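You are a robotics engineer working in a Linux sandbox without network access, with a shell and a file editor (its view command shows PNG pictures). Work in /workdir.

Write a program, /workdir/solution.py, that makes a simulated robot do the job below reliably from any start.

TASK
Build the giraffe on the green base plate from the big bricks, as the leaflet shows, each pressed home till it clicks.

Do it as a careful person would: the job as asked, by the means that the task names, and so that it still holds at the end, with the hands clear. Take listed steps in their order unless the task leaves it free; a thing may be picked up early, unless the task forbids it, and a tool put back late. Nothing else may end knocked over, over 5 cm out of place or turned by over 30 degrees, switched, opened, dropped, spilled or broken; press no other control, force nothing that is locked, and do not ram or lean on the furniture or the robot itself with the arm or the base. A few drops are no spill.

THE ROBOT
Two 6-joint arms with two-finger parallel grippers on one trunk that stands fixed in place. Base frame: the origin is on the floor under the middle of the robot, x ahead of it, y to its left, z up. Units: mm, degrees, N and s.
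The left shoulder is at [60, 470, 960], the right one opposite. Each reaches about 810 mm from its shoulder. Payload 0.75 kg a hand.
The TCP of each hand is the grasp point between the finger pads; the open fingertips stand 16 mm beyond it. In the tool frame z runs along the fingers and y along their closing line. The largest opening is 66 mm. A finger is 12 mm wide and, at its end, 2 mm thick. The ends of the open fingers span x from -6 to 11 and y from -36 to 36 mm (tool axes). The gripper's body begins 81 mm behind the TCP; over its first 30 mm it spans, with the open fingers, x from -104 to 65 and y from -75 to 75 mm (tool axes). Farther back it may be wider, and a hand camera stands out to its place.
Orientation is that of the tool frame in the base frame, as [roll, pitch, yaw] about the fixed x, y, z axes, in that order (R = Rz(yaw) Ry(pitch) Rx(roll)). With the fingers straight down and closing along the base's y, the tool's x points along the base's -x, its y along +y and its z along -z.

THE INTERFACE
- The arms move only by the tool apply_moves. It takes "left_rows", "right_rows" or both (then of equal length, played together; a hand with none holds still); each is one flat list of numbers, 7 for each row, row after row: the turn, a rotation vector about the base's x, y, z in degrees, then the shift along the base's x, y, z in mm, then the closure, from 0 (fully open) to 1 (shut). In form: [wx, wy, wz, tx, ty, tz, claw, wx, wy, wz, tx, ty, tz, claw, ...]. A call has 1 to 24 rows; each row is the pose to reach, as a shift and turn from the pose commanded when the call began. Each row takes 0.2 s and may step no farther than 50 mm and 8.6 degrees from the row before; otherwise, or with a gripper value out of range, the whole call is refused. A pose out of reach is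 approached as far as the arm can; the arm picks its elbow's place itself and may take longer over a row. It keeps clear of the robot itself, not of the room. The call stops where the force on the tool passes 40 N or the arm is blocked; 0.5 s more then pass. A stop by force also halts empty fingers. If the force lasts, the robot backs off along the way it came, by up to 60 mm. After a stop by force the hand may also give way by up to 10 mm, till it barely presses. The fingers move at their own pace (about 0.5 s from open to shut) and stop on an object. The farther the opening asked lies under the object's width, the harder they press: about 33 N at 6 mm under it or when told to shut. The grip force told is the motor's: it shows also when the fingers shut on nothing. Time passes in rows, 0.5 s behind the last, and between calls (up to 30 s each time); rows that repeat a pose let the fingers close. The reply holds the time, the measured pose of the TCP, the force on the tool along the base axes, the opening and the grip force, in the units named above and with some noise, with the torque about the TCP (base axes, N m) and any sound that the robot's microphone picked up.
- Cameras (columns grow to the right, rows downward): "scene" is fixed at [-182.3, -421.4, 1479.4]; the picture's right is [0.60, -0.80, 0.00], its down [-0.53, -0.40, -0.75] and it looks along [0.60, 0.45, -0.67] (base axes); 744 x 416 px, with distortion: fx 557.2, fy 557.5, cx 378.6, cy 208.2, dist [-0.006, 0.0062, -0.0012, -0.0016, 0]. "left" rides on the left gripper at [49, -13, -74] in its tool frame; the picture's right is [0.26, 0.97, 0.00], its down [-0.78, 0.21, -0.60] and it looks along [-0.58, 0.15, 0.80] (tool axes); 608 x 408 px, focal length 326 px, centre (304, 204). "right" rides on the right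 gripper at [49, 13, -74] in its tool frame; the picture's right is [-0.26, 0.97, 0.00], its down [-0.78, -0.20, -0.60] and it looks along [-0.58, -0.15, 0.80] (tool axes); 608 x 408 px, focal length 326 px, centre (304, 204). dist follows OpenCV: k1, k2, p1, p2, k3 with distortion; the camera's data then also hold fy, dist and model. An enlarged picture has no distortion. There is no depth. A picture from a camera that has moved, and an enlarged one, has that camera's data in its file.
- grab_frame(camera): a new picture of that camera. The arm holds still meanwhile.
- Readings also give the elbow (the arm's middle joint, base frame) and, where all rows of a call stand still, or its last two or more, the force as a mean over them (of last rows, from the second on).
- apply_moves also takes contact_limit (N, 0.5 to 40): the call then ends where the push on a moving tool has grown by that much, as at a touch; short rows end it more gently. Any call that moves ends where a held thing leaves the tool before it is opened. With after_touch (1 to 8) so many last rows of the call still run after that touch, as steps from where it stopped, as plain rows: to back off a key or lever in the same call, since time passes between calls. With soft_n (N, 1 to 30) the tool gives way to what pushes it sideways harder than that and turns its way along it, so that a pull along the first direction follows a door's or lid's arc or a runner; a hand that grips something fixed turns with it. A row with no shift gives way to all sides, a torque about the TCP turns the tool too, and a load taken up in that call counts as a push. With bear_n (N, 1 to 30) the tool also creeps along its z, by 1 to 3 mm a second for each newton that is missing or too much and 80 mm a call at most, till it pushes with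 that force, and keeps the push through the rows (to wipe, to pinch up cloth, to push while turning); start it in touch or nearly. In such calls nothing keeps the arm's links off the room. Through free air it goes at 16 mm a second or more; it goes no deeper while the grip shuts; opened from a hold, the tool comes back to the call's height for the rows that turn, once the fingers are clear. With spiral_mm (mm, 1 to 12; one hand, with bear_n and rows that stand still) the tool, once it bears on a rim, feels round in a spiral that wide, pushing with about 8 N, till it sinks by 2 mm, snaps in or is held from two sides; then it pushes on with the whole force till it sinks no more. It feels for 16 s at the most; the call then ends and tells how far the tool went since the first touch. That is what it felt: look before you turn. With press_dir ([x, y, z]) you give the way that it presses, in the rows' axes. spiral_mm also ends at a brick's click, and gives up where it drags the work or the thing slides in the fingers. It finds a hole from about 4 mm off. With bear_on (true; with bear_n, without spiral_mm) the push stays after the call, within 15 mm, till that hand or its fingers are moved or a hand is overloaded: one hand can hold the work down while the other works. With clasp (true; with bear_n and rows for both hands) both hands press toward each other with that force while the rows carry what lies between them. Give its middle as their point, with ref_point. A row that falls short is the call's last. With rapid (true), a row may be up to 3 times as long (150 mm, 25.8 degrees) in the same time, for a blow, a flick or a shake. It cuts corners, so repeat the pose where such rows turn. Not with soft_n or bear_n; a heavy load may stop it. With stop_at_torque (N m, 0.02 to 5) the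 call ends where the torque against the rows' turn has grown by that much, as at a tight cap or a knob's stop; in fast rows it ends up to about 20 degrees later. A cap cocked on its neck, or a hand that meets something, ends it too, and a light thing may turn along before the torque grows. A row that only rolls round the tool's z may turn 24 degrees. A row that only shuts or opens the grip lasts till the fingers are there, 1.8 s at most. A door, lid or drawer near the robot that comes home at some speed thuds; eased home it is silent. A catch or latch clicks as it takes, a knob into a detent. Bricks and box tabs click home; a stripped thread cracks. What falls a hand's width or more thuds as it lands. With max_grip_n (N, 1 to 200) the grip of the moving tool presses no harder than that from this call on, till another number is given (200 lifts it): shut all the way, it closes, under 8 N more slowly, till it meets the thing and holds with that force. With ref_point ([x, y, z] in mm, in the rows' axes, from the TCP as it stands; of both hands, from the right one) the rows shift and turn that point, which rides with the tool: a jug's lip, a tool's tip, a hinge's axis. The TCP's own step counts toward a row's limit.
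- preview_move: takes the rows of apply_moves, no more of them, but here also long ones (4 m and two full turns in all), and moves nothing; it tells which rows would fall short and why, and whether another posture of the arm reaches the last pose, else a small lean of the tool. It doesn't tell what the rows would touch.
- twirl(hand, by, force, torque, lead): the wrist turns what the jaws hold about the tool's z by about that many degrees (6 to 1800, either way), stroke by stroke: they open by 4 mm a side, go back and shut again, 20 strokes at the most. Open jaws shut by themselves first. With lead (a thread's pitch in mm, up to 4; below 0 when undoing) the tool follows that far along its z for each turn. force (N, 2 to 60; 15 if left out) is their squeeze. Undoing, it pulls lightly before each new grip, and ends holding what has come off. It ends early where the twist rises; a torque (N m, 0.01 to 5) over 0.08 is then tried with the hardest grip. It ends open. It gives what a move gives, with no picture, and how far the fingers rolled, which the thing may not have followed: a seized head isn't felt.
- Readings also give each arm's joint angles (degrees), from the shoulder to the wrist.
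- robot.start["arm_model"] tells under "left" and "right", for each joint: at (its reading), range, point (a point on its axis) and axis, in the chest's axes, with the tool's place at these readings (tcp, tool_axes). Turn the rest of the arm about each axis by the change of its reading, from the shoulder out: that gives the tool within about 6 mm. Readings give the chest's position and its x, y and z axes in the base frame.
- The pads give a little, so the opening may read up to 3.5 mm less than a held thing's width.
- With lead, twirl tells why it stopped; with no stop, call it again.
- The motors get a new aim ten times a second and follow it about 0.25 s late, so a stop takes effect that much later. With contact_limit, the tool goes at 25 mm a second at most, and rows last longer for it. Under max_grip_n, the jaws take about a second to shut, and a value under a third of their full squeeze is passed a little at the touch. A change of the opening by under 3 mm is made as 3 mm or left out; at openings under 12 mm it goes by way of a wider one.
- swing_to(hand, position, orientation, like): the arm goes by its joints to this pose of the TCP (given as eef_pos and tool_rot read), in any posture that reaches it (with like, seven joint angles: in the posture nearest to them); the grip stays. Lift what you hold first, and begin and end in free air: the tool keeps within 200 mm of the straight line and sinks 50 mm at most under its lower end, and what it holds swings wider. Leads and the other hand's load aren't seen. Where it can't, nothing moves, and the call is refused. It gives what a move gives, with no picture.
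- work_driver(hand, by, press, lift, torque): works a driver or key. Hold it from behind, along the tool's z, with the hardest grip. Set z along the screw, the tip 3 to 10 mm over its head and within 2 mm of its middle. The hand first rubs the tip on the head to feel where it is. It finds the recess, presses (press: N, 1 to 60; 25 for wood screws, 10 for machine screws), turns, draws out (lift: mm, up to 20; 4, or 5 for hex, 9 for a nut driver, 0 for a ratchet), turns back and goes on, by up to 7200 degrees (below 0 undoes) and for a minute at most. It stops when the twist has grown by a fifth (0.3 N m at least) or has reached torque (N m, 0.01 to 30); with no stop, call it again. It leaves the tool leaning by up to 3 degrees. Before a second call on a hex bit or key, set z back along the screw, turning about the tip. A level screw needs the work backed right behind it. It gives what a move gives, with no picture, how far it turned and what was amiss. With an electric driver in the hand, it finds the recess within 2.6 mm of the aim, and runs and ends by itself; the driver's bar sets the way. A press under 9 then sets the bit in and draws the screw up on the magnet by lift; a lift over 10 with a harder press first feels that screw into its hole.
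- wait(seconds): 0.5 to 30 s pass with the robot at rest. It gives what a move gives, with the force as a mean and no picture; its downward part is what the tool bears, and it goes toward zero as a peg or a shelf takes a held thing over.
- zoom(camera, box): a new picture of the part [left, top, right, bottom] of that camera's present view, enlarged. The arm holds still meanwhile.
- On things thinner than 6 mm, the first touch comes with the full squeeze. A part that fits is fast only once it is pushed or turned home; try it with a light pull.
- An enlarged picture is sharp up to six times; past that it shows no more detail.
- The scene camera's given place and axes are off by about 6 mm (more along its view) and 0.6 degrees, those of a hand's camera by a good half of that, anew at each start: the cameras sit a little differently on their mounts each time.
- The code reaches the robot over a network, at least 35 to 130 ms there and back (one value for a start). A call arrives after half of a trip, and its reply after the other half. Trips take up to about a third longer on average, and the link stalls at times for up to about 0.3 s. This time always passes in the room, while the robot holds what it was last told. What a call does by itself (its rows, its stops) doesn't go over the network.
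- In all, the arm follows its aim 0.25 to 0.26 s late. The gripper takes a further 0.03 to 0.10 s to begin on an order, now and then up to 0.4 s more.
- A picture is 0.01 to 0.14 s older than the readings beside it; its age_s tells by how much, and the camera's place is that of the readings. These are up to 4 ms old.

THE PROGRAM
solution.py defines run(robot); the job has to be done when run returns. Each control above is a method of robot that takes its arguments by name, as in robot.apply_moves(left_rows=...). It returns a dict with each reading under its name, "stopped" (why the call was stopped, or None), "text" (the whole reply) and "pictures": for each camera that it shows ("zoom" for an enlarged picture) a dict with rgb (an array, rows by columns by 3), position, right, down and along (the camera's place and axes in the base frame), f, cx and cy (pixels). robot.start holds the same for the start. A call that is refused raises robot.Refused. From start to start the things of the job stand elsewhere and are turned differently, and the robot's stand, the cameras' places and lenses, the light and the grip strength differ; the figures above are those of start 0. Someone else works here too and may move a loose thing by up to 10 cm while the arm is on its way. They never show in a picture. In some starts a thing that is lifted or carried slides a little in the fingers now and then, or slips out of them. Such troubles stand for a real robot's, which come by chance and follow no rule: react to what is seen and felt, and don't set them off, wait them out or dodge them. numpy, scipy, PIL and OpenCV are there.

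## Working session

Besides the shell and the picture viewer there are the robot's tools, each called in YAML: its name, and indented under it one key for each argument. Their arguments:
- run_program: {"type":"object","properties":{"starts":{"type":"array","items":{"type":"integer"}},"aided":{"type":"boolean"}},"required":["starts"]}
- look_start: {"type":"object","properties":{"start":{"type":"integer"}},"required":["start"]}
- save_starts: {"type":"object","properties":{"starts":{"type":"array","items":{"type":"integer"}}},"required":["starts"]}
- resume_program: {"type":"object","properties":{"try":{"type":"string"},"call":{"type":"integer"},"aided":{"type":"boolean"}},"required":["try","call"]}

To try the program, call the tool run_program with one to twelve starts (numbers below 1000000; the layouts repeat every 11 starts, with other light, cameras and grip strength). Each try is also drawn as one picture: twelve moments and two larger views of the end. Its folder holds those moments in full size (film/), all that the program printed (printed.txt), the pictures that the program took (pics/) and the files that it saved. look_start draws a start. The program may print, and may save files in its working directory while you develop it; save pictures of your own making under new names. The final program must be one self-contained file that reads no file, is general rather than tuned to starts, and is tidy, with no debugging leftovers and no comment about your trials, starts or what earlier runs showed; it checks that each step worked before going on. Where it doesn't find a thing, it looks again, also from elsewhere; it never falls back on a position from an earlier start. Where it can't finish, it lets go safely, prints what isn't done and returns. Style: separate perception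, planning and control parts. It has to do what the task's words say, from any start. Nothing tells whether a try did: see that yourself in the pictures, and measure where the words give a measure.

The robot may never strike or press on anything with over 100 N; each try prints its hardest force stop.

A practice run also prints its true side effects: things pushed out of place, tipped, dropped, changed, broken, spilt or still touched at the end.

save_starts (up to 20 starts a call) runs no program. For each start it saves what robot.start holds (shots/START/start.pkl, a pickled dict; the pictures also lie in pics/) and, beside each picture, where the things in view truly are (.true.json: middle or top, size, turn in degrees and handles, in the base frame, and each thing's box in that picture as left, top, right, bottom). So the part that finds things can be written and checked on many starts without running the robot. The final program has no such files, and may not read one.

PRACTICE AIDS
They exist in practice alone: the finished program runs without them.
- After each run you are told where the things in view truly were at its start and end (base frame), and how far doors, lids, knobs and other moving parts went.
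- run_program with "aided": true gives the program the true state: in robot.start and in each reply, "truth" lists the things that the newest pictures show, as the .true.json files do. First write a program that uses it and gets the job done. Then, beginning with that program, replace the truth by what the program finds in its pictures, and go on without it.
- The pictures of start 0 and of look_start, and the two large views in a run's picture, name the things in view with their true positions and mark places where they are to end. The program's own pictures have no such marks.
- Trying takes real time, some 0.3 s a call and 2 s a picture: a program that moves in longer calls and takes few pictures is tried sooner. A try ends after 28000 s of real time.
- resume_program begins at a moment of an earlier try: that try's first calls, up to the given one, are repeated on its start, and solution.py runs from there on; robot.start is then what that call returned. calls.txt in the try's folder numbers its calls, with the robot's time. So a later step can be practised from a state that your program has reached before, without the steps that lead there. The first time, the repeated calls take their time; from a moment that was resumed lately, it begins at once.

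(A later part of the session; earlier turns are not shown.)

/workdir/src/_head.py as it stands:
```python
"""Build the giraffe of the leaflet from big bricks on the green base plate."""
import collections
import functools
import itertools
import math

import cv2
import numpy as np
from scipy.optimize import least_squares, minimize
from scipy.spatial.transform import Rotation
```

run_program:
  starts: [1,4]
  aided: true

```text
start 1: the program ran to its end; ended at 110 s after 144 calls; force stops 0; side effects: none; picture: runs/007_start1/film.png
truly, at the start (base frame, mm): green base plate middle [294.0, 68.0, 735.0], turned 32.0 degrees; brown two-by-two brick middle [479.0, 140.0, 742.0], turned -58.0 degrees; brown two-by-two brick middle [344.0, -156.0, 742.0], turned -91.0 degrees; yellow two-by-two brick middle [463.0, -109.0, 742.0], turned 77.0 degrees; yellow two-by-two brick middle [402.0, 213.0, 742.0], turned -99.0 degrees; yellow two-by-six brick middle [461.0, 239.0, 742.0], turned 84.0 degrees; orange two-by-two sloped brick middle [440.0, 8.0, 742.0], turned -69.0 degrees; orange two-by-two brick middle [413.0, 138.0, 742.0], turned -101.0 degrees; yellow two-by-two brick middle [494.0, -204.0, 742.0], turned 111.0 degrees; orange two-by-two brick middle [525.0, -120.0, 742.0], turned 76.0 degrees; yellow two-by-three brick middle [525.0, -38.0, 742.0], turned 108.0 degrees; brown two-by-two building plate middle [398.0, 277.0, 735.0], turned 55.0 degrees; electric cross screwdriver middle [368.0, 389.0, 889.0], turned 0.0 degrees; way bar (green end pushed in: it drives in; red: o middle [368.0, 384.0, 838.0], slid to 5.0 (shut -5.0, open 5.0); cross screwdriver middle [451.0, 390.0, 831.0], turned 0.0 degrees; electric cross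 screwdriver shaft middle [368.0, 390.0, 785.0], turned to -0.0 degrees (shut 0.0, open 360.0)
truly, at the end (base frame, mm): green base plate middle [292.0, 71.0, 735.0], turned 31.0 degrees; brown two-by-two brick middle [479.0, 140.0, 742.0], turned -58.0 degrees; brown two-by-two brick middle [344.0, -156.0, 742.0], turned -91.0 degrees; yellow two-by-two brick middle [463.0, -109.0, 742.0], turned 77.0 degrees; yellow two-by-two brick middle [402.0, 213.0, 742.0], turned -99.0 degrees; yellow two-by-six brick middle [461.0, 239.0, 742.0], turned 84.0 degrees; orange two-by-two sloped brick middle [440.0, 8.0, 742.0], turned -69.0 degrees; orange two-by-two brick middle [413.0, 138.0, 742.0], turned -101.0 degrees; yellow two-by-two brick middle [494.0, -204.0, 742.0], turned 111.0 degrees; yellow two-by-three brick middle [525.0, -38.0, 742.0], turned 108.0 degrees; brown two-by-two building plate middle [398.0, 277.0, 735.0], turned 55.0 degrees; electric cross screwdriver middle [368.0, 389.0, 889.0], turned 0.0 degrees; tool block middle [410.0, 390.0, 765.0], turned 0.0 degrees; cross screwdriver middle [451.0, 390.0, 831.0], turned 0.0 degrees; handle screw middle [385.0, 485.0, 755.0], turned -90.0 degrees; fittings block middle [420.0, 485.0, 742.0], turned -90.0 degrees
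truly, parts that move: way bar (green end pushed in: it drives in; red: o slides from -5 (shut) to 5 (open) mm: 5 at the start, 5 to 5 on the way, 5 at the end; electric cross screwdriver shaft turns from 0 (shut) to 360 (open) degrees: -0 at the start, -0 to -0 on the way, -0 at the end
2 0.41 0.05 0.12 0.15]
 [ 0.8 -3.   1.6]0.7 [0.  0.1 1.5]0.3 [-0.8  0.2 -0.4]0.2 [-0.4 -0.5 -1.4]0.2 band [0.25 0.71 0.37 0.04 0.08 0.18]
 [-1.7  1.5  0.2]0.6 [ 0.6  0.3 -0.5]0.3 [ 0.1 -0.  -0.3]0.2 [-0.1  0.1  1.2]0.2 band [0.25 0.72 0.38 0.04 0.07 0.18]
 [ 0.2 -0.2 -0.6]1.0 [-0.7  2.7 -0.4]0.2 [-1.3  2.6 -1. ]0.4 [-0.6  1.4 -2.5]0.5 band [0.25 0.76 0.44 0.04 0.07 0.2 ]
 [-0.   0.1  0.7]0.7 [ 0.3 -0.6 -0.7]0.4 [-1.1 -0.3 -0.2]0.4 [-0.4  1.9 -0.5]0.6 band [0.27 0.74 0.43 0.04 0.1  0.23]
 [ 0.3  0.4 -0.5]0.7 [0.1 0.2 0.2]0.3 [-0.5  0.1 -0.1]0.3 [ 0.  -0.1  0.6]0.1 band [0.25 0.72 0.41 0.05 0.09 0.23]
 [ 0.7  0.4 -0.5]0.3 [ 0.5 -1.3  0.2]0.4 [ 0.2 -1.3  0.3]0.4 [-0.9 -1.1  1.7]0.1 band [0.25 0.68 0.35 0.04 0.08 0.21]
 [1.2 1.1 0.4]0.5 [-0.1  0.8  0.2]0.5 [ 0.3  0.4 -0.9]0.2 [-0.4  0.9 -0.8]0.5 band [0.27 0.68 0.35 0.04 0.07 0.24]
 [-2.2  0.9  0.8]0.6 [-0.9  0.7 -0.1]0.3 [-0.1  0.5 -0.1]0.4 [-0.3 -0.6 -0.3]0.5 band [0.29 0.74 0.35 0.03 0.06 0.24]
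 [ 0.8 -1.3  0.9]0.3 [ 0.7 -0.6  0.8]0.3 [-1.5  1.1 -0.9]0.1 [-0.9 -0.1  0.1]0.2 band [0.28 0.73 0.4  0.04 0.06 0.24]
 [ 1.5  0.1 -0.1]0.6 [ 0.7  0.6 -0.7]0.3 [-0.5 -0.  -1.8]0.2 [-0.9  1.6 -0.6]0.4 band [0.26 0.73 0.39 0.05 0.04 0.24]
[ 0.8  0.8  1.8  0.1 -0.  -0.1] 773.8 [-1.0, -0.3, 1.3]
press [ 0.   2.  -1.9  0.1 -0.  -0.1] [0.32, -0.93, 1.77] [0.07, 0.0, 0.05] [-0.24  0.93  0.01  0.06  0.07 -0.23] None
press [ 0.   2.5 -5.4  0.1 -0.1 -0.1] [0.11, -1.0, 1.74] [0.07, -0.02, 0.03] [-0.22  1.1  -0.2   0.07  0.18 -0.22] None
press [ -0.3   2.6 -10.5   0.1  -0.   -0.1] [-0.04, -1.03, 1.5] [0.05, 0.01, 0.04] [-0.24  0.97 -0.22  0.05  0.26 -0.22] None
press [ -0.2   2.9 -13.4   0.1  -0.   -0.1] [0.14, -0.98, 1.57] [0.06, -0.01, 0.02] [-0.21  1.15 -0.29  0.06  0.17 -0.21] None
press [ -0.3   3.3 -17.6   0.1  -0.1  -0.1] [-0.16, -0.77, 1.51] [0.1, 0.02, 0.03] [-0.2   1.23 -0.52  0.07  0.4  -0.2 ] None
press [ -0.3   3.2 -19.1  -0.   -0.1  -0.1] [-0.74, 0.61, 8.11] [0.08, 0.1, 0.02] [-0.19  1.59 -0.61  0.02  0.23 -0.18] None
press [  0.2   2.5 -19.3  -0.3  -0.2  -0.1] [-1.88, 2.5, 14.97] [0.06, 0.18, 0.0] [-0.16  2.08 -0.66 -0.05  0.03 -0.09] None
press [  0.6   1.7 -19.3  -0.5  -0.3  -0.1] [-3.37, 5.63, 19.95] [0.16, 0.2, -0.06] [-0.17  2.61 -0.73 -0.06 -0.14 -0.09] None
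press [  1.3   0.5 -19.5  -0.8  -0.5  -0.1] [-5.17, 7.86, 24.65] [0.17, 0.27, -0.03] [-0.17  3.08 -0.73 -0.06 -0.27 -0.08] None
press [  2.5  -1.5 -19.3  -1.2  -0.7  -0.1] [-5.54, 9.58, 28.17] [0.17, 0.26, 0.01] [-0.17  3.52 -0.57 -0.05 -0.43 -0.08] None

start 4: the program ran to its end; ended at 119 s after 144 calls; force stops 0; side effects: none; picture: runs/007_start4/film.png
truly, at the start (base frame, mm): green base plate middle [440.0, 115.0, 735.0], turned -80.0 degrees; brown two-by-two brick middle [513.0, 343.0, 742.0], turned -114.0 degrees; brown two-by-two brick middle [318.0, 51.0, 742.0], turned -109.0 degrees; yellow two-by-two brick middle [546.0, -9.0, 742.0], turned 79.0 degrees; yellow two-by-two brick middle [376.0, 232.0, 742.0], turned -72.0 degrees; yellow two-by-six brick middle [562.0, 235.0, 742.0], turned 103.0 degrees; orange two-by-two sloped brick middle [446.0, -46.0, 742.0], turned -72.0 degrees; orange two-by-two brick middle [490.0, 219.0, 742.0], turned -99.0 degrees; yellow two-by-two brick middle [509.0, -107.0, 742.0], turned 83.0 degrees; orange two-by-two brick middle [558.0, 57.0, 742.0], turned 109.0 degrees; yellow two-by-three brick middle [287.0, 151.0, 742.0], turned 4.0 degrees; brown two-by-two building plate middle [288.0, 290.0, 735.0], turned 103.0 degrees; electric cross screwdriver middle [418.0, 489.0, 889.0], turned 0.0 degrees; way bar (green end pushed in: it drives in; red: o middle [418.0, 484.0, 838.0], slid to 5.0 (shut -5.0, open 5.0); cross screwdriver middle [501.0, 490.0, 831.0], turned 0.0 degrees; electric cross screwdriver shaft middle [417.0, 490.0, 785.0], turned to -0.0 degrees (shut 0.0, open 360.0)
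truly, at the end (base frame, mm): green base plate middle [438.0, 119.0, 735.0], turned -80.0 degrees; brown two-by-two brick middle [513.0, 343.0, 742.0], turned -114.0 degrees; yellow two-by-two brick middle [546.0, -9.0, 742.0], turned 79.0 degrees; yellow two-by-two brick middle [376.0, 232.0, 742.0], turned -72.0 degrees; yellow two-by-six brick middle [562.0, 235.0, 742.0], turned 103.0 degrees; orange two-by-two sloped brick middle [446.0, -46.0, 742.0], turned -72.0 degrees; orange two-by-two brick middle [490.0, 219.0, 742.0], turned -99.0 degrees; yellow two-by-two brick middle [509.0, -107.0, 742.0], turned 83.0 degrees; orange two-by-two brick middle [558.0, 57.0, 742.0], turned 109.0 degrees; yellow two-by-three brick middle [287.0, 151.0, 742.0], turned 4.0 degrees; brown two-by-two building plate middle [288.0, 290.0, 735.0], turned 103.0 degrees; leaflet middle [750.0, 195.0, 863.0], turned -101.0 degrees; tool block middle [460.0, 490.0, 765.0], turned 0.0 degrees; cross screwdriver middle [501.0, 490.0, 831.0], turned 0.0 degrees; electric cross screwdriver middle [418.0, 489.0, 889.0], turned 0.0 degrees
truly, parts that move: way bar (green end pushed in: it drives in; red: o slides from -5 (shut) to 5 (open) mm: 5 at the start, 5 to 5 on the way, 5 at the end; electric cross screwdriver shaft turns from 0 (shut) to 360 (open) degrees: -0 at the start, -0 to -0 on the way, -0 at the end
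.7 band [0.27 0.87 0.31 0.1  0.07 0.33]
 [ 1.9  0.4 -0.5]0.2 [0.2 0.3 0.2]0.1 [ 0.2  0.2 -0.2]0.1 [ 0.1  0.2 -0.2]0.1 band [0.3  0.87 0.31 0.08 0.07 0.33]
 [-3.   1.5 -1.6]0.4 [-1.3  0.5 -1.2]0.4 [0.3 0.7 0.3]0.4 [ 1.3 -1.6  1.8]0.6 band [0.31 0.86 0.37 0.09 0.07 0.35]
 [ 0.9 -0.5  0.1]0.7 [-0.1  0.4 -0.1]0.4 [ 0.2 -0.2  0. ]0.4 [-1.9  2.6 -1.2]0.7 band [0.31 0.86 0.37 0.09 0.06 0.35]
 [-2.8  0.   0.2]0.4 [ 1.  0. -1.]0.1 [ 1.6 -0.7  2.7]0.5 [-1.1  0.2 -0.5]0.4 band [0.35 0.79 0.39 0.09 0.05 0.3 ]
 [ 1.8 -0.5 -1.3]0.8 [ 0.4 -0.7  0.1]0.4 [-0.6  0.4  0. ]0.5 [ 0.1  1.6 -2.4]0.5 band [0.35 0.79 0.34 0.09 0.05 0.29]
 [-1.4  1.  -0.5]0.2 [ 0.3 -0.2  0.9]0.2 [ 1.9 -1.2  1.3]0.3 [0.6 0.5 0.9]0.4 band [0.35 0.79 0.34 0.09 0.06 0.25]
 [-0.6  0.  -0.2]0.7 [-0.8  0.8 -1.5]0.8 [-0.3 -1.9  0.4]0.4 [-0.1  1.9 -0.1]0.3 band [0.36 0.69 0.27 0.07 0.03 0.29]
 [-2.4  2.2  0.8]0.7 [-0.2  0.1  0.2]0.4 [ 1.2 -0.5 -0.9]0.4 [-1.   0.5 -0.8]0.5 band [0.36 0.69 0.32 0.08 0.03 0.29]
 [ 1.3 -0.4 -0.2]0.5 [0.7 1.2 0.2]0.2 [ 0.4 -0.6 -0.3]0.2 [ 0.6 -1.4 -1.9]0.2 band [0.33 0.69 0.33 0.08 0.03 0.29]
 [-2.1 -0.6  0.1]0.6 [-1.  -0.6 -0. ]0.4 [1.1 1.4 0.2]0.2 [1.6 0.9 0.2]0.3 band [0.33 0.69 0.38 0.06 0.03 0.3 ]
[-1.1 -1.1  0.9 -0.1  0.2  0. ] 772.9 [-3.6, 4.0, 2.0]
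[ 0.  -0.1  0.8  0.2  0.1 -0. ] 769.8 [-4.8, 3.0, 0.9]
[ 2.2 -1.5  2.3 -0.3 -0.5 -0. ] 768.3 [0.4, -1.2, -0.1]
press [ 1.1 -1.  -2.7 -0.3 -0.5  0.1] [0.44, -1.42, 1.55] [-0.01, 0.05, 0.01] [-0.33  0.76  0.05 -0.02  0.21  0.07] None
press [ 1.1 -0.7 -6.9 -0.2 -0.3  0.1] [0.02, 0.05, 1.5] [0.01, 0.05, -0.02] [-0.3   0.73  0.07 -0.02  0.13  0.08] None
press [  0.9  -0.6 -11.4  -0.2  -0.4   0.1] [-0.75, -0.28, 2.31] [0.05, 0.03, -0.01] [-0.32  0.72 -0.03  0.    0.25  0.06] None
press [  1.2  -0.9 -11.5  -0.3  -0.5   0.1] [-3.21, 2.28, 8.27] [0.08, 0.16, -0.04] [-0.31  1.15 -0.04 -0.02 -0.07  0.07] None
press [  2.3  -1.2 -11.6  -0.5  -0.7   0.1] [-2.61, 1.31, 12.68] [0.12, 0.21, -0.06] [-0.27  1.6  -0.08  0.02 -0.18  0.09] None
press [  2.9  -2.2 -11.7  -0.7  -0.9   0.1] [-4.53, 3.94, 17.15] [0.11, 0.27, -0.07] [-0.29  2.04 -0.11 -0.   -0.3   0.08] None
press [  3.9  -2.7 -11.5  -0.9  -1.2   0.1] [-5.85, 5.25, 20.91] [0.18, 0.33, -0.08] [-0.27  2.53 -0.17  0.02 -0.42  0.09] None
press [  5.6  -4.3 -11.3  -1.2  -1.4   0.1] [-7.33, 6.69, 24.02] [0.23, 0.34, -0.06] [-0.27  2.82  0.17  0.02 -0.71  0.1 ] None
press [  7.1  -5.8 -11.6  -1.4  -1.7   0.1] [-8.66, 7.86, 27.21] [0.19, 0.35, -0.08] [-0.27  3.09  0.44  0.01 -0.91  0.1 ] None
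```

```bash
cd /workdir; ls; ls src runs; wc -l src/*.py; cat load.py devlib.py
```

```text
__pycache__
devlib.py
load.py
mont.py
pics
runs
shots
solution.py
src
start0
t1.py
t2.py
t3.py
t4.py
vis0.py
runs:
002_start1
003_start2
004_start2
005_start2
005_start9
006_start1
007_start1
007_start4

src:
_head.py
a_geom.py
b_shape.py
c_fit.py
f_kin.py
k_arm.py
   12 src/_head.py
   61 src/a_geom.py
   89 src/b_shape.py
  183 src/c_fit.py
   81 src/f_kin.py
   86 src/k_arm.py
  512 total
import glob
_src=open('/workdir/src/_head.py').read()+'\n'.join(open(f).read() for f in sorted(glob.glob('/workdir/src/[a-z]_*.py')))
open('/tmp/_all.py','w').write(_src)
exec(compile(_src,'/tmp/_all.py','exec'))
def draw(view,model,pose,img=None,col=(255,0,255),others=()):
    img=view.rgb.copy() if img is None else img
    if pose is None: return img
    idx=model.visible(view,pose,others)
    for u,v in view.project(carry(pose,model.points[idx])): img[int(round(v)),int(round(u))]=col
    return img
def shape_of(name):
    if 'base' in name: return BASE
    if 'building' in name: return CAP
    if 'sloped' in name: return RUMP
    if 'six' in name: return BODY
    if 'three' in name: return HEAD
    if 'brick' in name: return {'b':BROWN,'y':YELLOW,'o':ORANGE}[name[0]]
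import numpy as np, time, pickle, os
from scipy.spatial.transform import Rotation as Rot
def pose(r,h):
    return np.array(r[h+'_eef_pos']), Rot.from_euler('xyz',r[h+'_tool_rot'],degrees=True)
def down(yaw): return Rot.from_euler('xyz',[180,0,180+yaw],degrees=True)
class B:
    def __init__(s,robot,verbose=True):
        s.robot=robot; s.r=robot.start; s.claw={'left':0,'right':0}; s.log=[('start',{},robot.start)]; s.v=verbose
    def call(s,name,tag=None,**kw):
        r=getattr(s.robot,name)(**kw)
        if 'left_eef_pos' in r: s.r=r
        s.log.append((name,dict(kw,tag=tag),r))
        return r
    def save(s): pickle.dump(s.log,open('log.pkl','wb'))
    def rel(s,h,d,w=(0,0,0),step=30,hold=0,**kw):
        d=np.array(d,float); w=np.array(w,float)
        n=int(max(1,np.ceil(np.linalg.norm(d)/step),np.ceil(np.linalg.norm(w)/8)))
        rows=[]
        for i in list(range(1,n+1))+[n]*hold:
            rows+=list(w*i/n)+list(d*i/n)+[s.claw[h]]
        p0,R0=pose(s.r,h)
        s.call('apply_moves',**{h+'_rows':[float(x) for x in rows]},**kw)
        p,R=pose(s.r,h)
        if s.v: print(h,'cmd',d.round(1),w.round(1),'got',(p-p0).round(1),(R*R0.inv()).as_rotvec(degrees=True).round(1),'at',p,'F',s.r[h+'_ft_force'],'t',s.r['t'],s.r['stopped'])
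        return s.r
    def to(s,h,p,R,n=2,**kw):
        for i in range(n):
            p0,R0=pose(s.r,h)
            s.rel(h,np.array(p)-p0,(R*R0.inv()).as_rotvec(degrees=True),**kw)
    def pic(s,h,tag=None,box=None):
        if box is None: return s.call('grab_frame',tag,camera=h)
        return s.call('zoom',tag,camera=h,box=box)
```

```bash
cd /workdir; cat src/_head.py src/a_geom.py src/b_shape.py src/c_fit.py
```

```text
"""Build the giraffe of the leaflet from big bricks on the green base plate."""
import collections
import functools
import itertools
import math

import cv2
import numpy as np
from scipy.optimize import least_squares, minimize
from scipy.spatial.transform import Rotation


# ---------------------------------------------------------------- geometry

def frame(R=None, p=None):
    T = np.eye(4)
    if R is not None:
        T[:3, :3] = R
    if p is not None:
        T[:3, 3] = p
    return T


def inverse(T):
    return frame(T[:3, :3].T, -T[:3, :3].T @ T[:3, 3])


def rotation(vector):
    return Rotation.from_rotvec(vector, degrees=True).as_matrix()


def rotvec(R):
    return Rotation.from_matrix(R).as_rotvec(degrees=True)


def level(x, y, z, yaw=0.0):
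    """An upright frame at a place, turned about the vertical."""
    return frame(rotation([0, 0, yaw]), [x, y, z])


def carry(T, points):
    return np.asarray(points, float) @ T[:3, :3].T + T[:3, 3]


def nudge(T, step):
    """Shift a frame by step[:3] and turn it about its own origin by step[3:]."""
    return frame(rotation(step[3:]) @ T[:3, :3], T[:3, 3] + step[:3])


def difference(A, B):
    """The step that takes frame B to frame A."""
    return np.concatenate([A[:3, 3] - B[:3, 3], rotvec(A[:3, :3] @ B[:3, :3].T)])


def wrap(angle, period=360.0):
    return (angle + period / 2) % period - period / 2


def heading(vector):
    return math.degrees(math.atan2(vector[1], vector[0]))


def towards(angle):
    return np.array([math.cos(math.radians(angle)), math.sin(math.radians(angle)), 0.0])


def tilt_of(T):
    return math.degrees(math.acos(np.clip(T[2, 2], -1, 1)))


def norm(vector):
    return float(np.linalg.norm(vector))

# ---------------------------------------------------------------- the parts

PITCH = 16.0
BRICK_HEIGHT = 19.2
PLATE_HEIGHT = 6.4
STUD_HEIGHT = 4.4
STUD_RADIUS = 4.6
STUD_BORE = 2.87
SIDE_PLAY = 0.45
SLOPE_TOE = 6.6


class Shape:
    """A building part: origin in the middle of its foot, x along its length."""

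    def __init__(self, name, colour, length, width, height, sloped=False):
        self.name, self.colour, self.height, self.sloped = name, colour, height, sloped
        a, b = (length * PITCH - SIDE_PLAY) / 2, (width * PITCH - SIDE_PLAY) / 2
        self.half = np.array([a, b])
        self.radius = math.hypot(a, b)
        self.period = 360.0 if sloped else 90.0 if length == width else 180.0
        self.studs = np.array([((i - (length - 1) / 2) * PITCH, (j - (width - 1) / 2) * PITCH)
                               for i in range(int(sloped), length) for j in range(width)])
        profile = [(-a, 0), (a, 0), (a, height)]
        profile += [(0, height), (-a, SLOPE_TOE)] if sloped else [(-a, height)]
        self.corners = np.array([(x, y, z) for x, z in profile for y in (-b, b)], float)
        planes, edges = [[0, 1, 0, b], [0, -1, 0, b]], []
        for (x0, z0), (x1, z1) in zip(profile, profile[1:] + profile[:1]):
            normal = np.array([z1 - z0, 0, x0 - x1]) / math.hypot(x1 - x0, z1 - z0)
            planes.append([*normal, normal @ [x0, 0, z0]])
            edges += [((x0, -b, z0), (x0, b, z0))] + [((x0, y, z0), (x1, y, z1)) for y in (-b, b)]
        self.planes = np.array(planes)
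        self._sample(edges)
        ring = np.array([towards(angle)[:2] for angle in range(0, 360, 45)]) * STUD_RADIUS
        tops = (self.studs[:, None] + ring[None]).reshape(-1, 2)
        self.hull = np.vstack([self.corners, np.c_[tops, np.full(len(tops), height + STUD_HEIGHT)]])

    def _sample(self, edges):
        """Points along all edges and stud rims; each stud and piece of edge is one group."""
        points, tangents, groups = [], [], []
        for number, centre in enumerate(self.studs):
            top = self.height + STUD_HEIGHT
            for radius, z, count in ((STUD_RADIUS, top, 16), (STUD_BORE, top, 16), (STUD_RADIUS, self.height, 16)):
                for angle in (np.arange(count) + 0.5) * 360 / count:
                    points.append(radius * towards(angle) + [*centre, z])
                    tangents.append(towards(angle + 90))
                    groups.append(number)
        number = len(self.studs)
        for start, end in edges:
            start, end = np.array(start, float), np.array(end, float)
            pieces = max(1, round(norm(end - start) / PITCH))
            count = max(4, round(norm(end - start) / pieces))
            for i in range(pieces * count):
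                points.append(start + (i + 0.5) / (pieces * count) * (end - start))
                tangents.append((end - start) / norm(end - start))
                groups.append(number + i // count)
            number += pieces
        self.points, self.tangents, self.groups = np.array(points), np.array(tangents), np.array(groups)

    def hides(self, points, eye, margin=-0.04, studs=True):
        """Which points (own frame) lie behind this part as seen from the eye."""
        rays = eye - points
        room = self.planes[:, 3] + margin - points @ self.planes[:, :3].T
        rate = rays @ self.planes[:, :3].T
        reach = room / np.where(np.abs(rate) < 1e-9, 1e-9, rate)
        hidden = np.where(rate < 0, reach, 0).max(1).clip(0) < np.where(rate >= 0, reach, 1).min(1).clip(None, 1)
        if studs:
            rise = np.where(np.abs(rays[:, 2]) < 1e-9, 1e-9, rays[:, 2])
            ends = (np.array([[self.height], [self.height + STUD_HEIGHT + margin]]) - points[:, 2]) / rise
            low, high = ends.min(0).clip(0), ends.max(0)
            open_ = np.nonzero((high > low) & ~hidden)[0]
            if len(open_):
                offset, ray = self.studs[None] - points[open_, None, :2], rays[open_, None, :2]
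                along = ((offset * ray).sum(2) / ((ray * ray).sum(2) + 1e-12)).clip(low[open_, None], high[open_, None])
                miss = ((offset - along[..., None] * ray) ** 2).sum(2)
                hidden[open_] = (miss < (STUD_RADIUS + margin) ** 2).any(1)
        return hidden


BASE = Shape("green base plate", "green", 8, 6, PLATE_HEIGHT)
BROWN = Shape("brown 2x2 brick", "brown", 2, 2, BRICK_HEIGHT)
YELLOW = Shape("yellow 2x2 brick", "yellow", 2, 2, BRICK_HEIGHT)
ORANGE = Shape("orange 2x2 brick", "orange", 2, 2, BRICK_HEIGHT)
BODY = Shape("yellow 2x6 brick", "yellow", 6, 2, BRICK_HEIGHT)
HEAD = Shape("yellow 2x3 brick", "yellow", 3, 2, BRICK_HEIGHT)
RUMP = Shape("orange sloped brick", "orange", 2, 2, BRICK_HEIGHT, sloped=True)
CAP = Shape("brown 2x2 plate", "brown", 2, 2, PLATE_HEIGHT)
SHAPES = (BASE, BROWN, YELLOW, ORANGE, BODY, HEAD, RUMP, CAP)

# ---------------------------------------------------------------- perception: pictures and model fits

class View:
    """One picture with its pinhole model; poses given to it are in the camera's frame."""

    def __init__(self, picture):
        self.rgb = np.asarray(picture["rgb"])
        self.height, self.width = self.rgb.shape[:2]
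        self.f = float(picture["f"])
        self.centre = np.array([picture["cx"], picture["cy"]], float) - 0.5
        u, _, vt = np.linalg.svd(np.array([picture["right"], picture["down"], picture["along"]], float).T)
        self.told = frame(u @ vt, picture["position"])
        self.blocked = np.zeros((self.height, self.width), bool)
        self._levels = {}

    def project(self, points):
        return points[..., :2] / np.maximum(points[..., 2:], 1.0) * self.f + self.centre

    def rays(self, pixels):
        flat = (np.asarray(pixels, float) - self.centre) / self.f
        return np.concatenate([flat, np.ones(flat.shape[:-1] + (1,))], -1)

    def layer(self, blur):
        """Smoothed picture, its edge directions (doubled angle) and its noise."""
        blur = max(0.7, round(blur * 4) / 4)
        if blur not in self._levels:
            image = cv2.GaussianBlur(np.sqrt(self.rgb.astype(np.float32) + 12) * 20, (0, 0), blur)
            gx, gy = (cv2.Sobel(image, cv2.CV_32F, *order, ksize=3, scale=0.125) for order in ((1, 0), (0, 1)))
            xx, yy, xy = (gx * gx).sum(2), (gy * gy).sum(2), (gx * gy).sum(2)
            noise = max(math.sqrt(np.percentile((xx + yy)[::3, ::3], 40)), 0.5 / blur)
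            power = xx + yy + (3 * noise) ** 2
            self._levels[blur] = image, np.dstack([(xx - yy) / power, 2 * xy / power]), noise
        return self._levels[blur]


class Model:
    """Parts fixed to each other, as (shape, pose) pairs in a common frame."""

    def __init__(self, parts):
        self.parts = list(parts)
        self.points = np.vstack([carry(T, s.points) for s, T in self.parts])
        self.tangents = np.vstack([s.tangents @ T[:3, :3].T for s, T in self.parts])
        self.groups = np.concatenate([s.groups + 1000 * i for i, (s, _) in enumerate(self.parts)])
        self.on_stud = np.concatenate([s.groups < len(s.studs) for s, _ in self.parts])
        self.owner = self.groups // 1000

    def visible(self, view, pose, others=()):
        """Indices of the edge points in sight; others are (shape, pose in the camera) that may hide some."""
        seen = carry(pose, self.points)
        pixels = view.project(seen)
        keep = np.nonzero((seen[:, 2] > 15) & (pixels > 3).all(1)
                          & (pixels < [view.width - 4, view.height - 4]).all(1))[0]
        keep = keep[~view.blocked[pixels[keep, 1].astype(int), pixels[keep, 0].astype(int)]]
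        for shape, T, margin in [(s, pose @ T, -0.04) for s, T in self.parts] + [(s, T, 0.8) for s, T in others]:
            back = inverse(T)
            keep = keep[~shape.hides(carry(back, seen[keep]), back[:3, 3], margin)]
        return keep


@functools.lru_cache(None)
def model_of(shape):
    return Model([(shape, np.eye(4))])


class Trace:
    """The visible edge points of a model as they fall into a picture."""

    def __init__(self, view, model, pose, index):
        self.view, self.index, self.pose = view, index, pose
        self.points = carry(pose, model.points[index])
        self.pixels = view.project(self.points)
        along = view.project(self.points + 0.1 * model.tangents[index] @ pose[:3, :3].T) - self.pixels
        self.along = along / (np.linalg.norm(along, axis=1, keepdims=True) + 1e-9)
        self.across = self.along[:, ::-1] * [-1, 1]
        self.doubled = np.c_[self.across[:, 0] ** 2 - self.across[:, 1] ** 2, 2 * self.across.prod(1)]
        self.scale = view.f / np.median(self.points[:, 2])

    def jacobian(self, rows, directions):
        """Pixel motion of some points along given directions for a step of the pose."""
        points = self.points[rows]
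        pull = np.c_[directions, -(directions * points[:, :2]).sum(1) / points[:, 2]] * self.view.f / points[:, 2:]
        return np.c_[pull, np.radians(np.cross(points - self.pose[:3, 3], pull))]

    def agreement(self, blur, rows=slice(None), shifts=None):
        """How well the picture's edges run along the model's, for each point (and pixel shift)."""
        field = self.view.layer(blur)[1]
        grid = self.pixels[rows, None] + (np.zeros((1, 1, 2)) if shifts is None else shifts)
        return (sample(field, grid) * self.doubled[rows, None]).sum(2)


def sample(image, grid):
    grid = grid.astype(np.float32)
    return cv2.remap(image, grid[..., 0], grid[..., 1], cv2.INTER_LINEAR, borderMode=cv2.BORDER_REPLICATE)


def robust_step(jacobian, offsets, weights, widths, prior, pulled):
    """Pose step that explains most offsets; prior is an information matrix about the step `pulled`."""
    step = np.zeros(6)
    for width in widths:
        trust = weights / (1 + ((offsets - jacobian @ step) / width) ** 2) ** 2 / widths[-1] ** 2
        information = jacobian.T @ (jacobian * trust[:, None]) + prior
        step = np.linalg.solve(information, jacobian.T @ (trust * offsets) + prior @ pulled)
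    return step, information


def match_groups(trace, model, span):
    """Shift each stud and each piece of edge by itself, up to span mm, onto the picture."""
    blur = max(0.7, 0.3 * trace.scale)
    count = int(np.clip(span * trace.scale / blur, 2, 14))
    steps = np.arange(-count, count + 1) * span * trace.scale / count
    square = np.stack(np.meshgrid(steps, steps), -1).reshape(-1, 2)
    groups = model.groups[trace.index]
    rows, directions, offsets, weights = [], [], [], []
    for group in np.unique(groups):
        members = np.nonzero(groups == group)[0]
        stud = model.on_stud[trace.index[members[0]]]
        if len(members) < (20 if stud else 5):
            continue
        middle = members[len(members) // 2]
        shifts = square if stud else steps[:, None] * trace.across[middle]
        score = trace.agreement(blur, members, shifts[None]).mean(0)
        nearness = 1 - 0.3 * (shifts ** 2).sum(1) / steps[-1] ** 2
        best = np.argmax(score * nearness)
        close = (np.linalg.norm(shifts - shifts[best], axis=1) < 0.8 * trace.scale + steps[1] - steps[0])
        share = np.clip(score - 0.85 * score[best], 0, None) * close
        if score[best] < 0.2:
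            continue
        shift = share @ shifts / share.sum()
        for direction in np.eye(2) if stud else [trace.across[middle]]:
            rows.append(members[np.argmax(trace.points[members] @ trace.pose[:3, 2])] if stud else middle)
            directions.append(direction)
            offsets.append(shift @ direction)
            weights.append(score[best] * (1.0 if stud else 0.6))
    if len(rows) < 4:
        return None
    return trace.jacobian(rows, np.array(directions)), np.array(offsets), np.array(weights)


def match_points(trace, span):
    """The nearest picture edge across each model point, to a fraction of a pixel."""
    image, _, noise = trace.view.layer(0.15 * trace.scale)
    count = max(2, round(span * trace.scale))
    steps = np.arange(-count - 2, count + 3)
    line = trace.pixels[:, None] + steps[None, :, None] * trace.across[:, None]
    profile = sum(sample(image, line + side * trace.scale * trace.along[:, None]) for side in (-0.4, 0, 0.4)) / 3
    slope = np.linalg.norm(profile[:, 2:] - profile[:, :-2], axis=2) / 2
    before, here, after = slope[:, :-2], slope[:, 1:-1], slope[:, 2:]
    merit = np.where((here >= before) & (here > after), np.minimum(here, 8 * noise), 0)
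    merit = merit * np.exp(-0.5 * (steps[2:-2] / (0.7 * count)) ** 2)
    pick = np.arange(len(merit)), merit.argmax(1)
    bend = np.minimum(before[pick] - 2 * here[pick] + after[pick], -1e-6)
    found = merit[pick] > 0
    offsets = np.where(found, steps[2:-2][pick[1]] + 0.5 * (before[pick] - after[pick]) / bend, 0)
    return offsets, found * np.clip((here[pick] / noise - 1) / 3, 0, 1)


Fit = collections.namedtuple("Fit", "pose score count information")
NO_FIT = Fit(None, 0.0, 0, None)


def fit_model(view, model, pose, spans=(4.0, 2.0), doubt=(5.0, 3.0), others=()):
    """Refine a pose in the camera's frame: first by whole studs and edges, then point by point."""
    prior = np.diag(np.repeat(1 / np.square(doubt), 3))
    first = pose
    for span, coarse in [(s, True) for s in spans] + [(s, False) for s in (0.8, 0.6, 0.5, 0.5)]:
        index = model.visible(view, pose, others)
        if len(index) < 25:
            return NO_FIT
        trace = Trace(view, model, pose, index)
        if coarse:
            matches = match_groups(trace, model, span)
            if matches is None:
                return NO_FIT
            widths = np.geomspace(span, 0.4, 8) * trace.scale
        else:
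            offsets, weights = match_points(trace, span)
            matches = trace.jacobian(slice(None), trace.across), offsets, 0.25 * weights
            widths = np.geomspace(0.5, 0.2, 4) * max(trace.scale, 2.5)
        step, information = robust_step(*matches, widths, prior, difference(first, pose))
        pose = nudge(pose, step)
    trace = Trace(view, model, pose, index)
    return Fit(pose, float(trace.agreement(0.2 * trace.scale).mean()), len(index), information)
```

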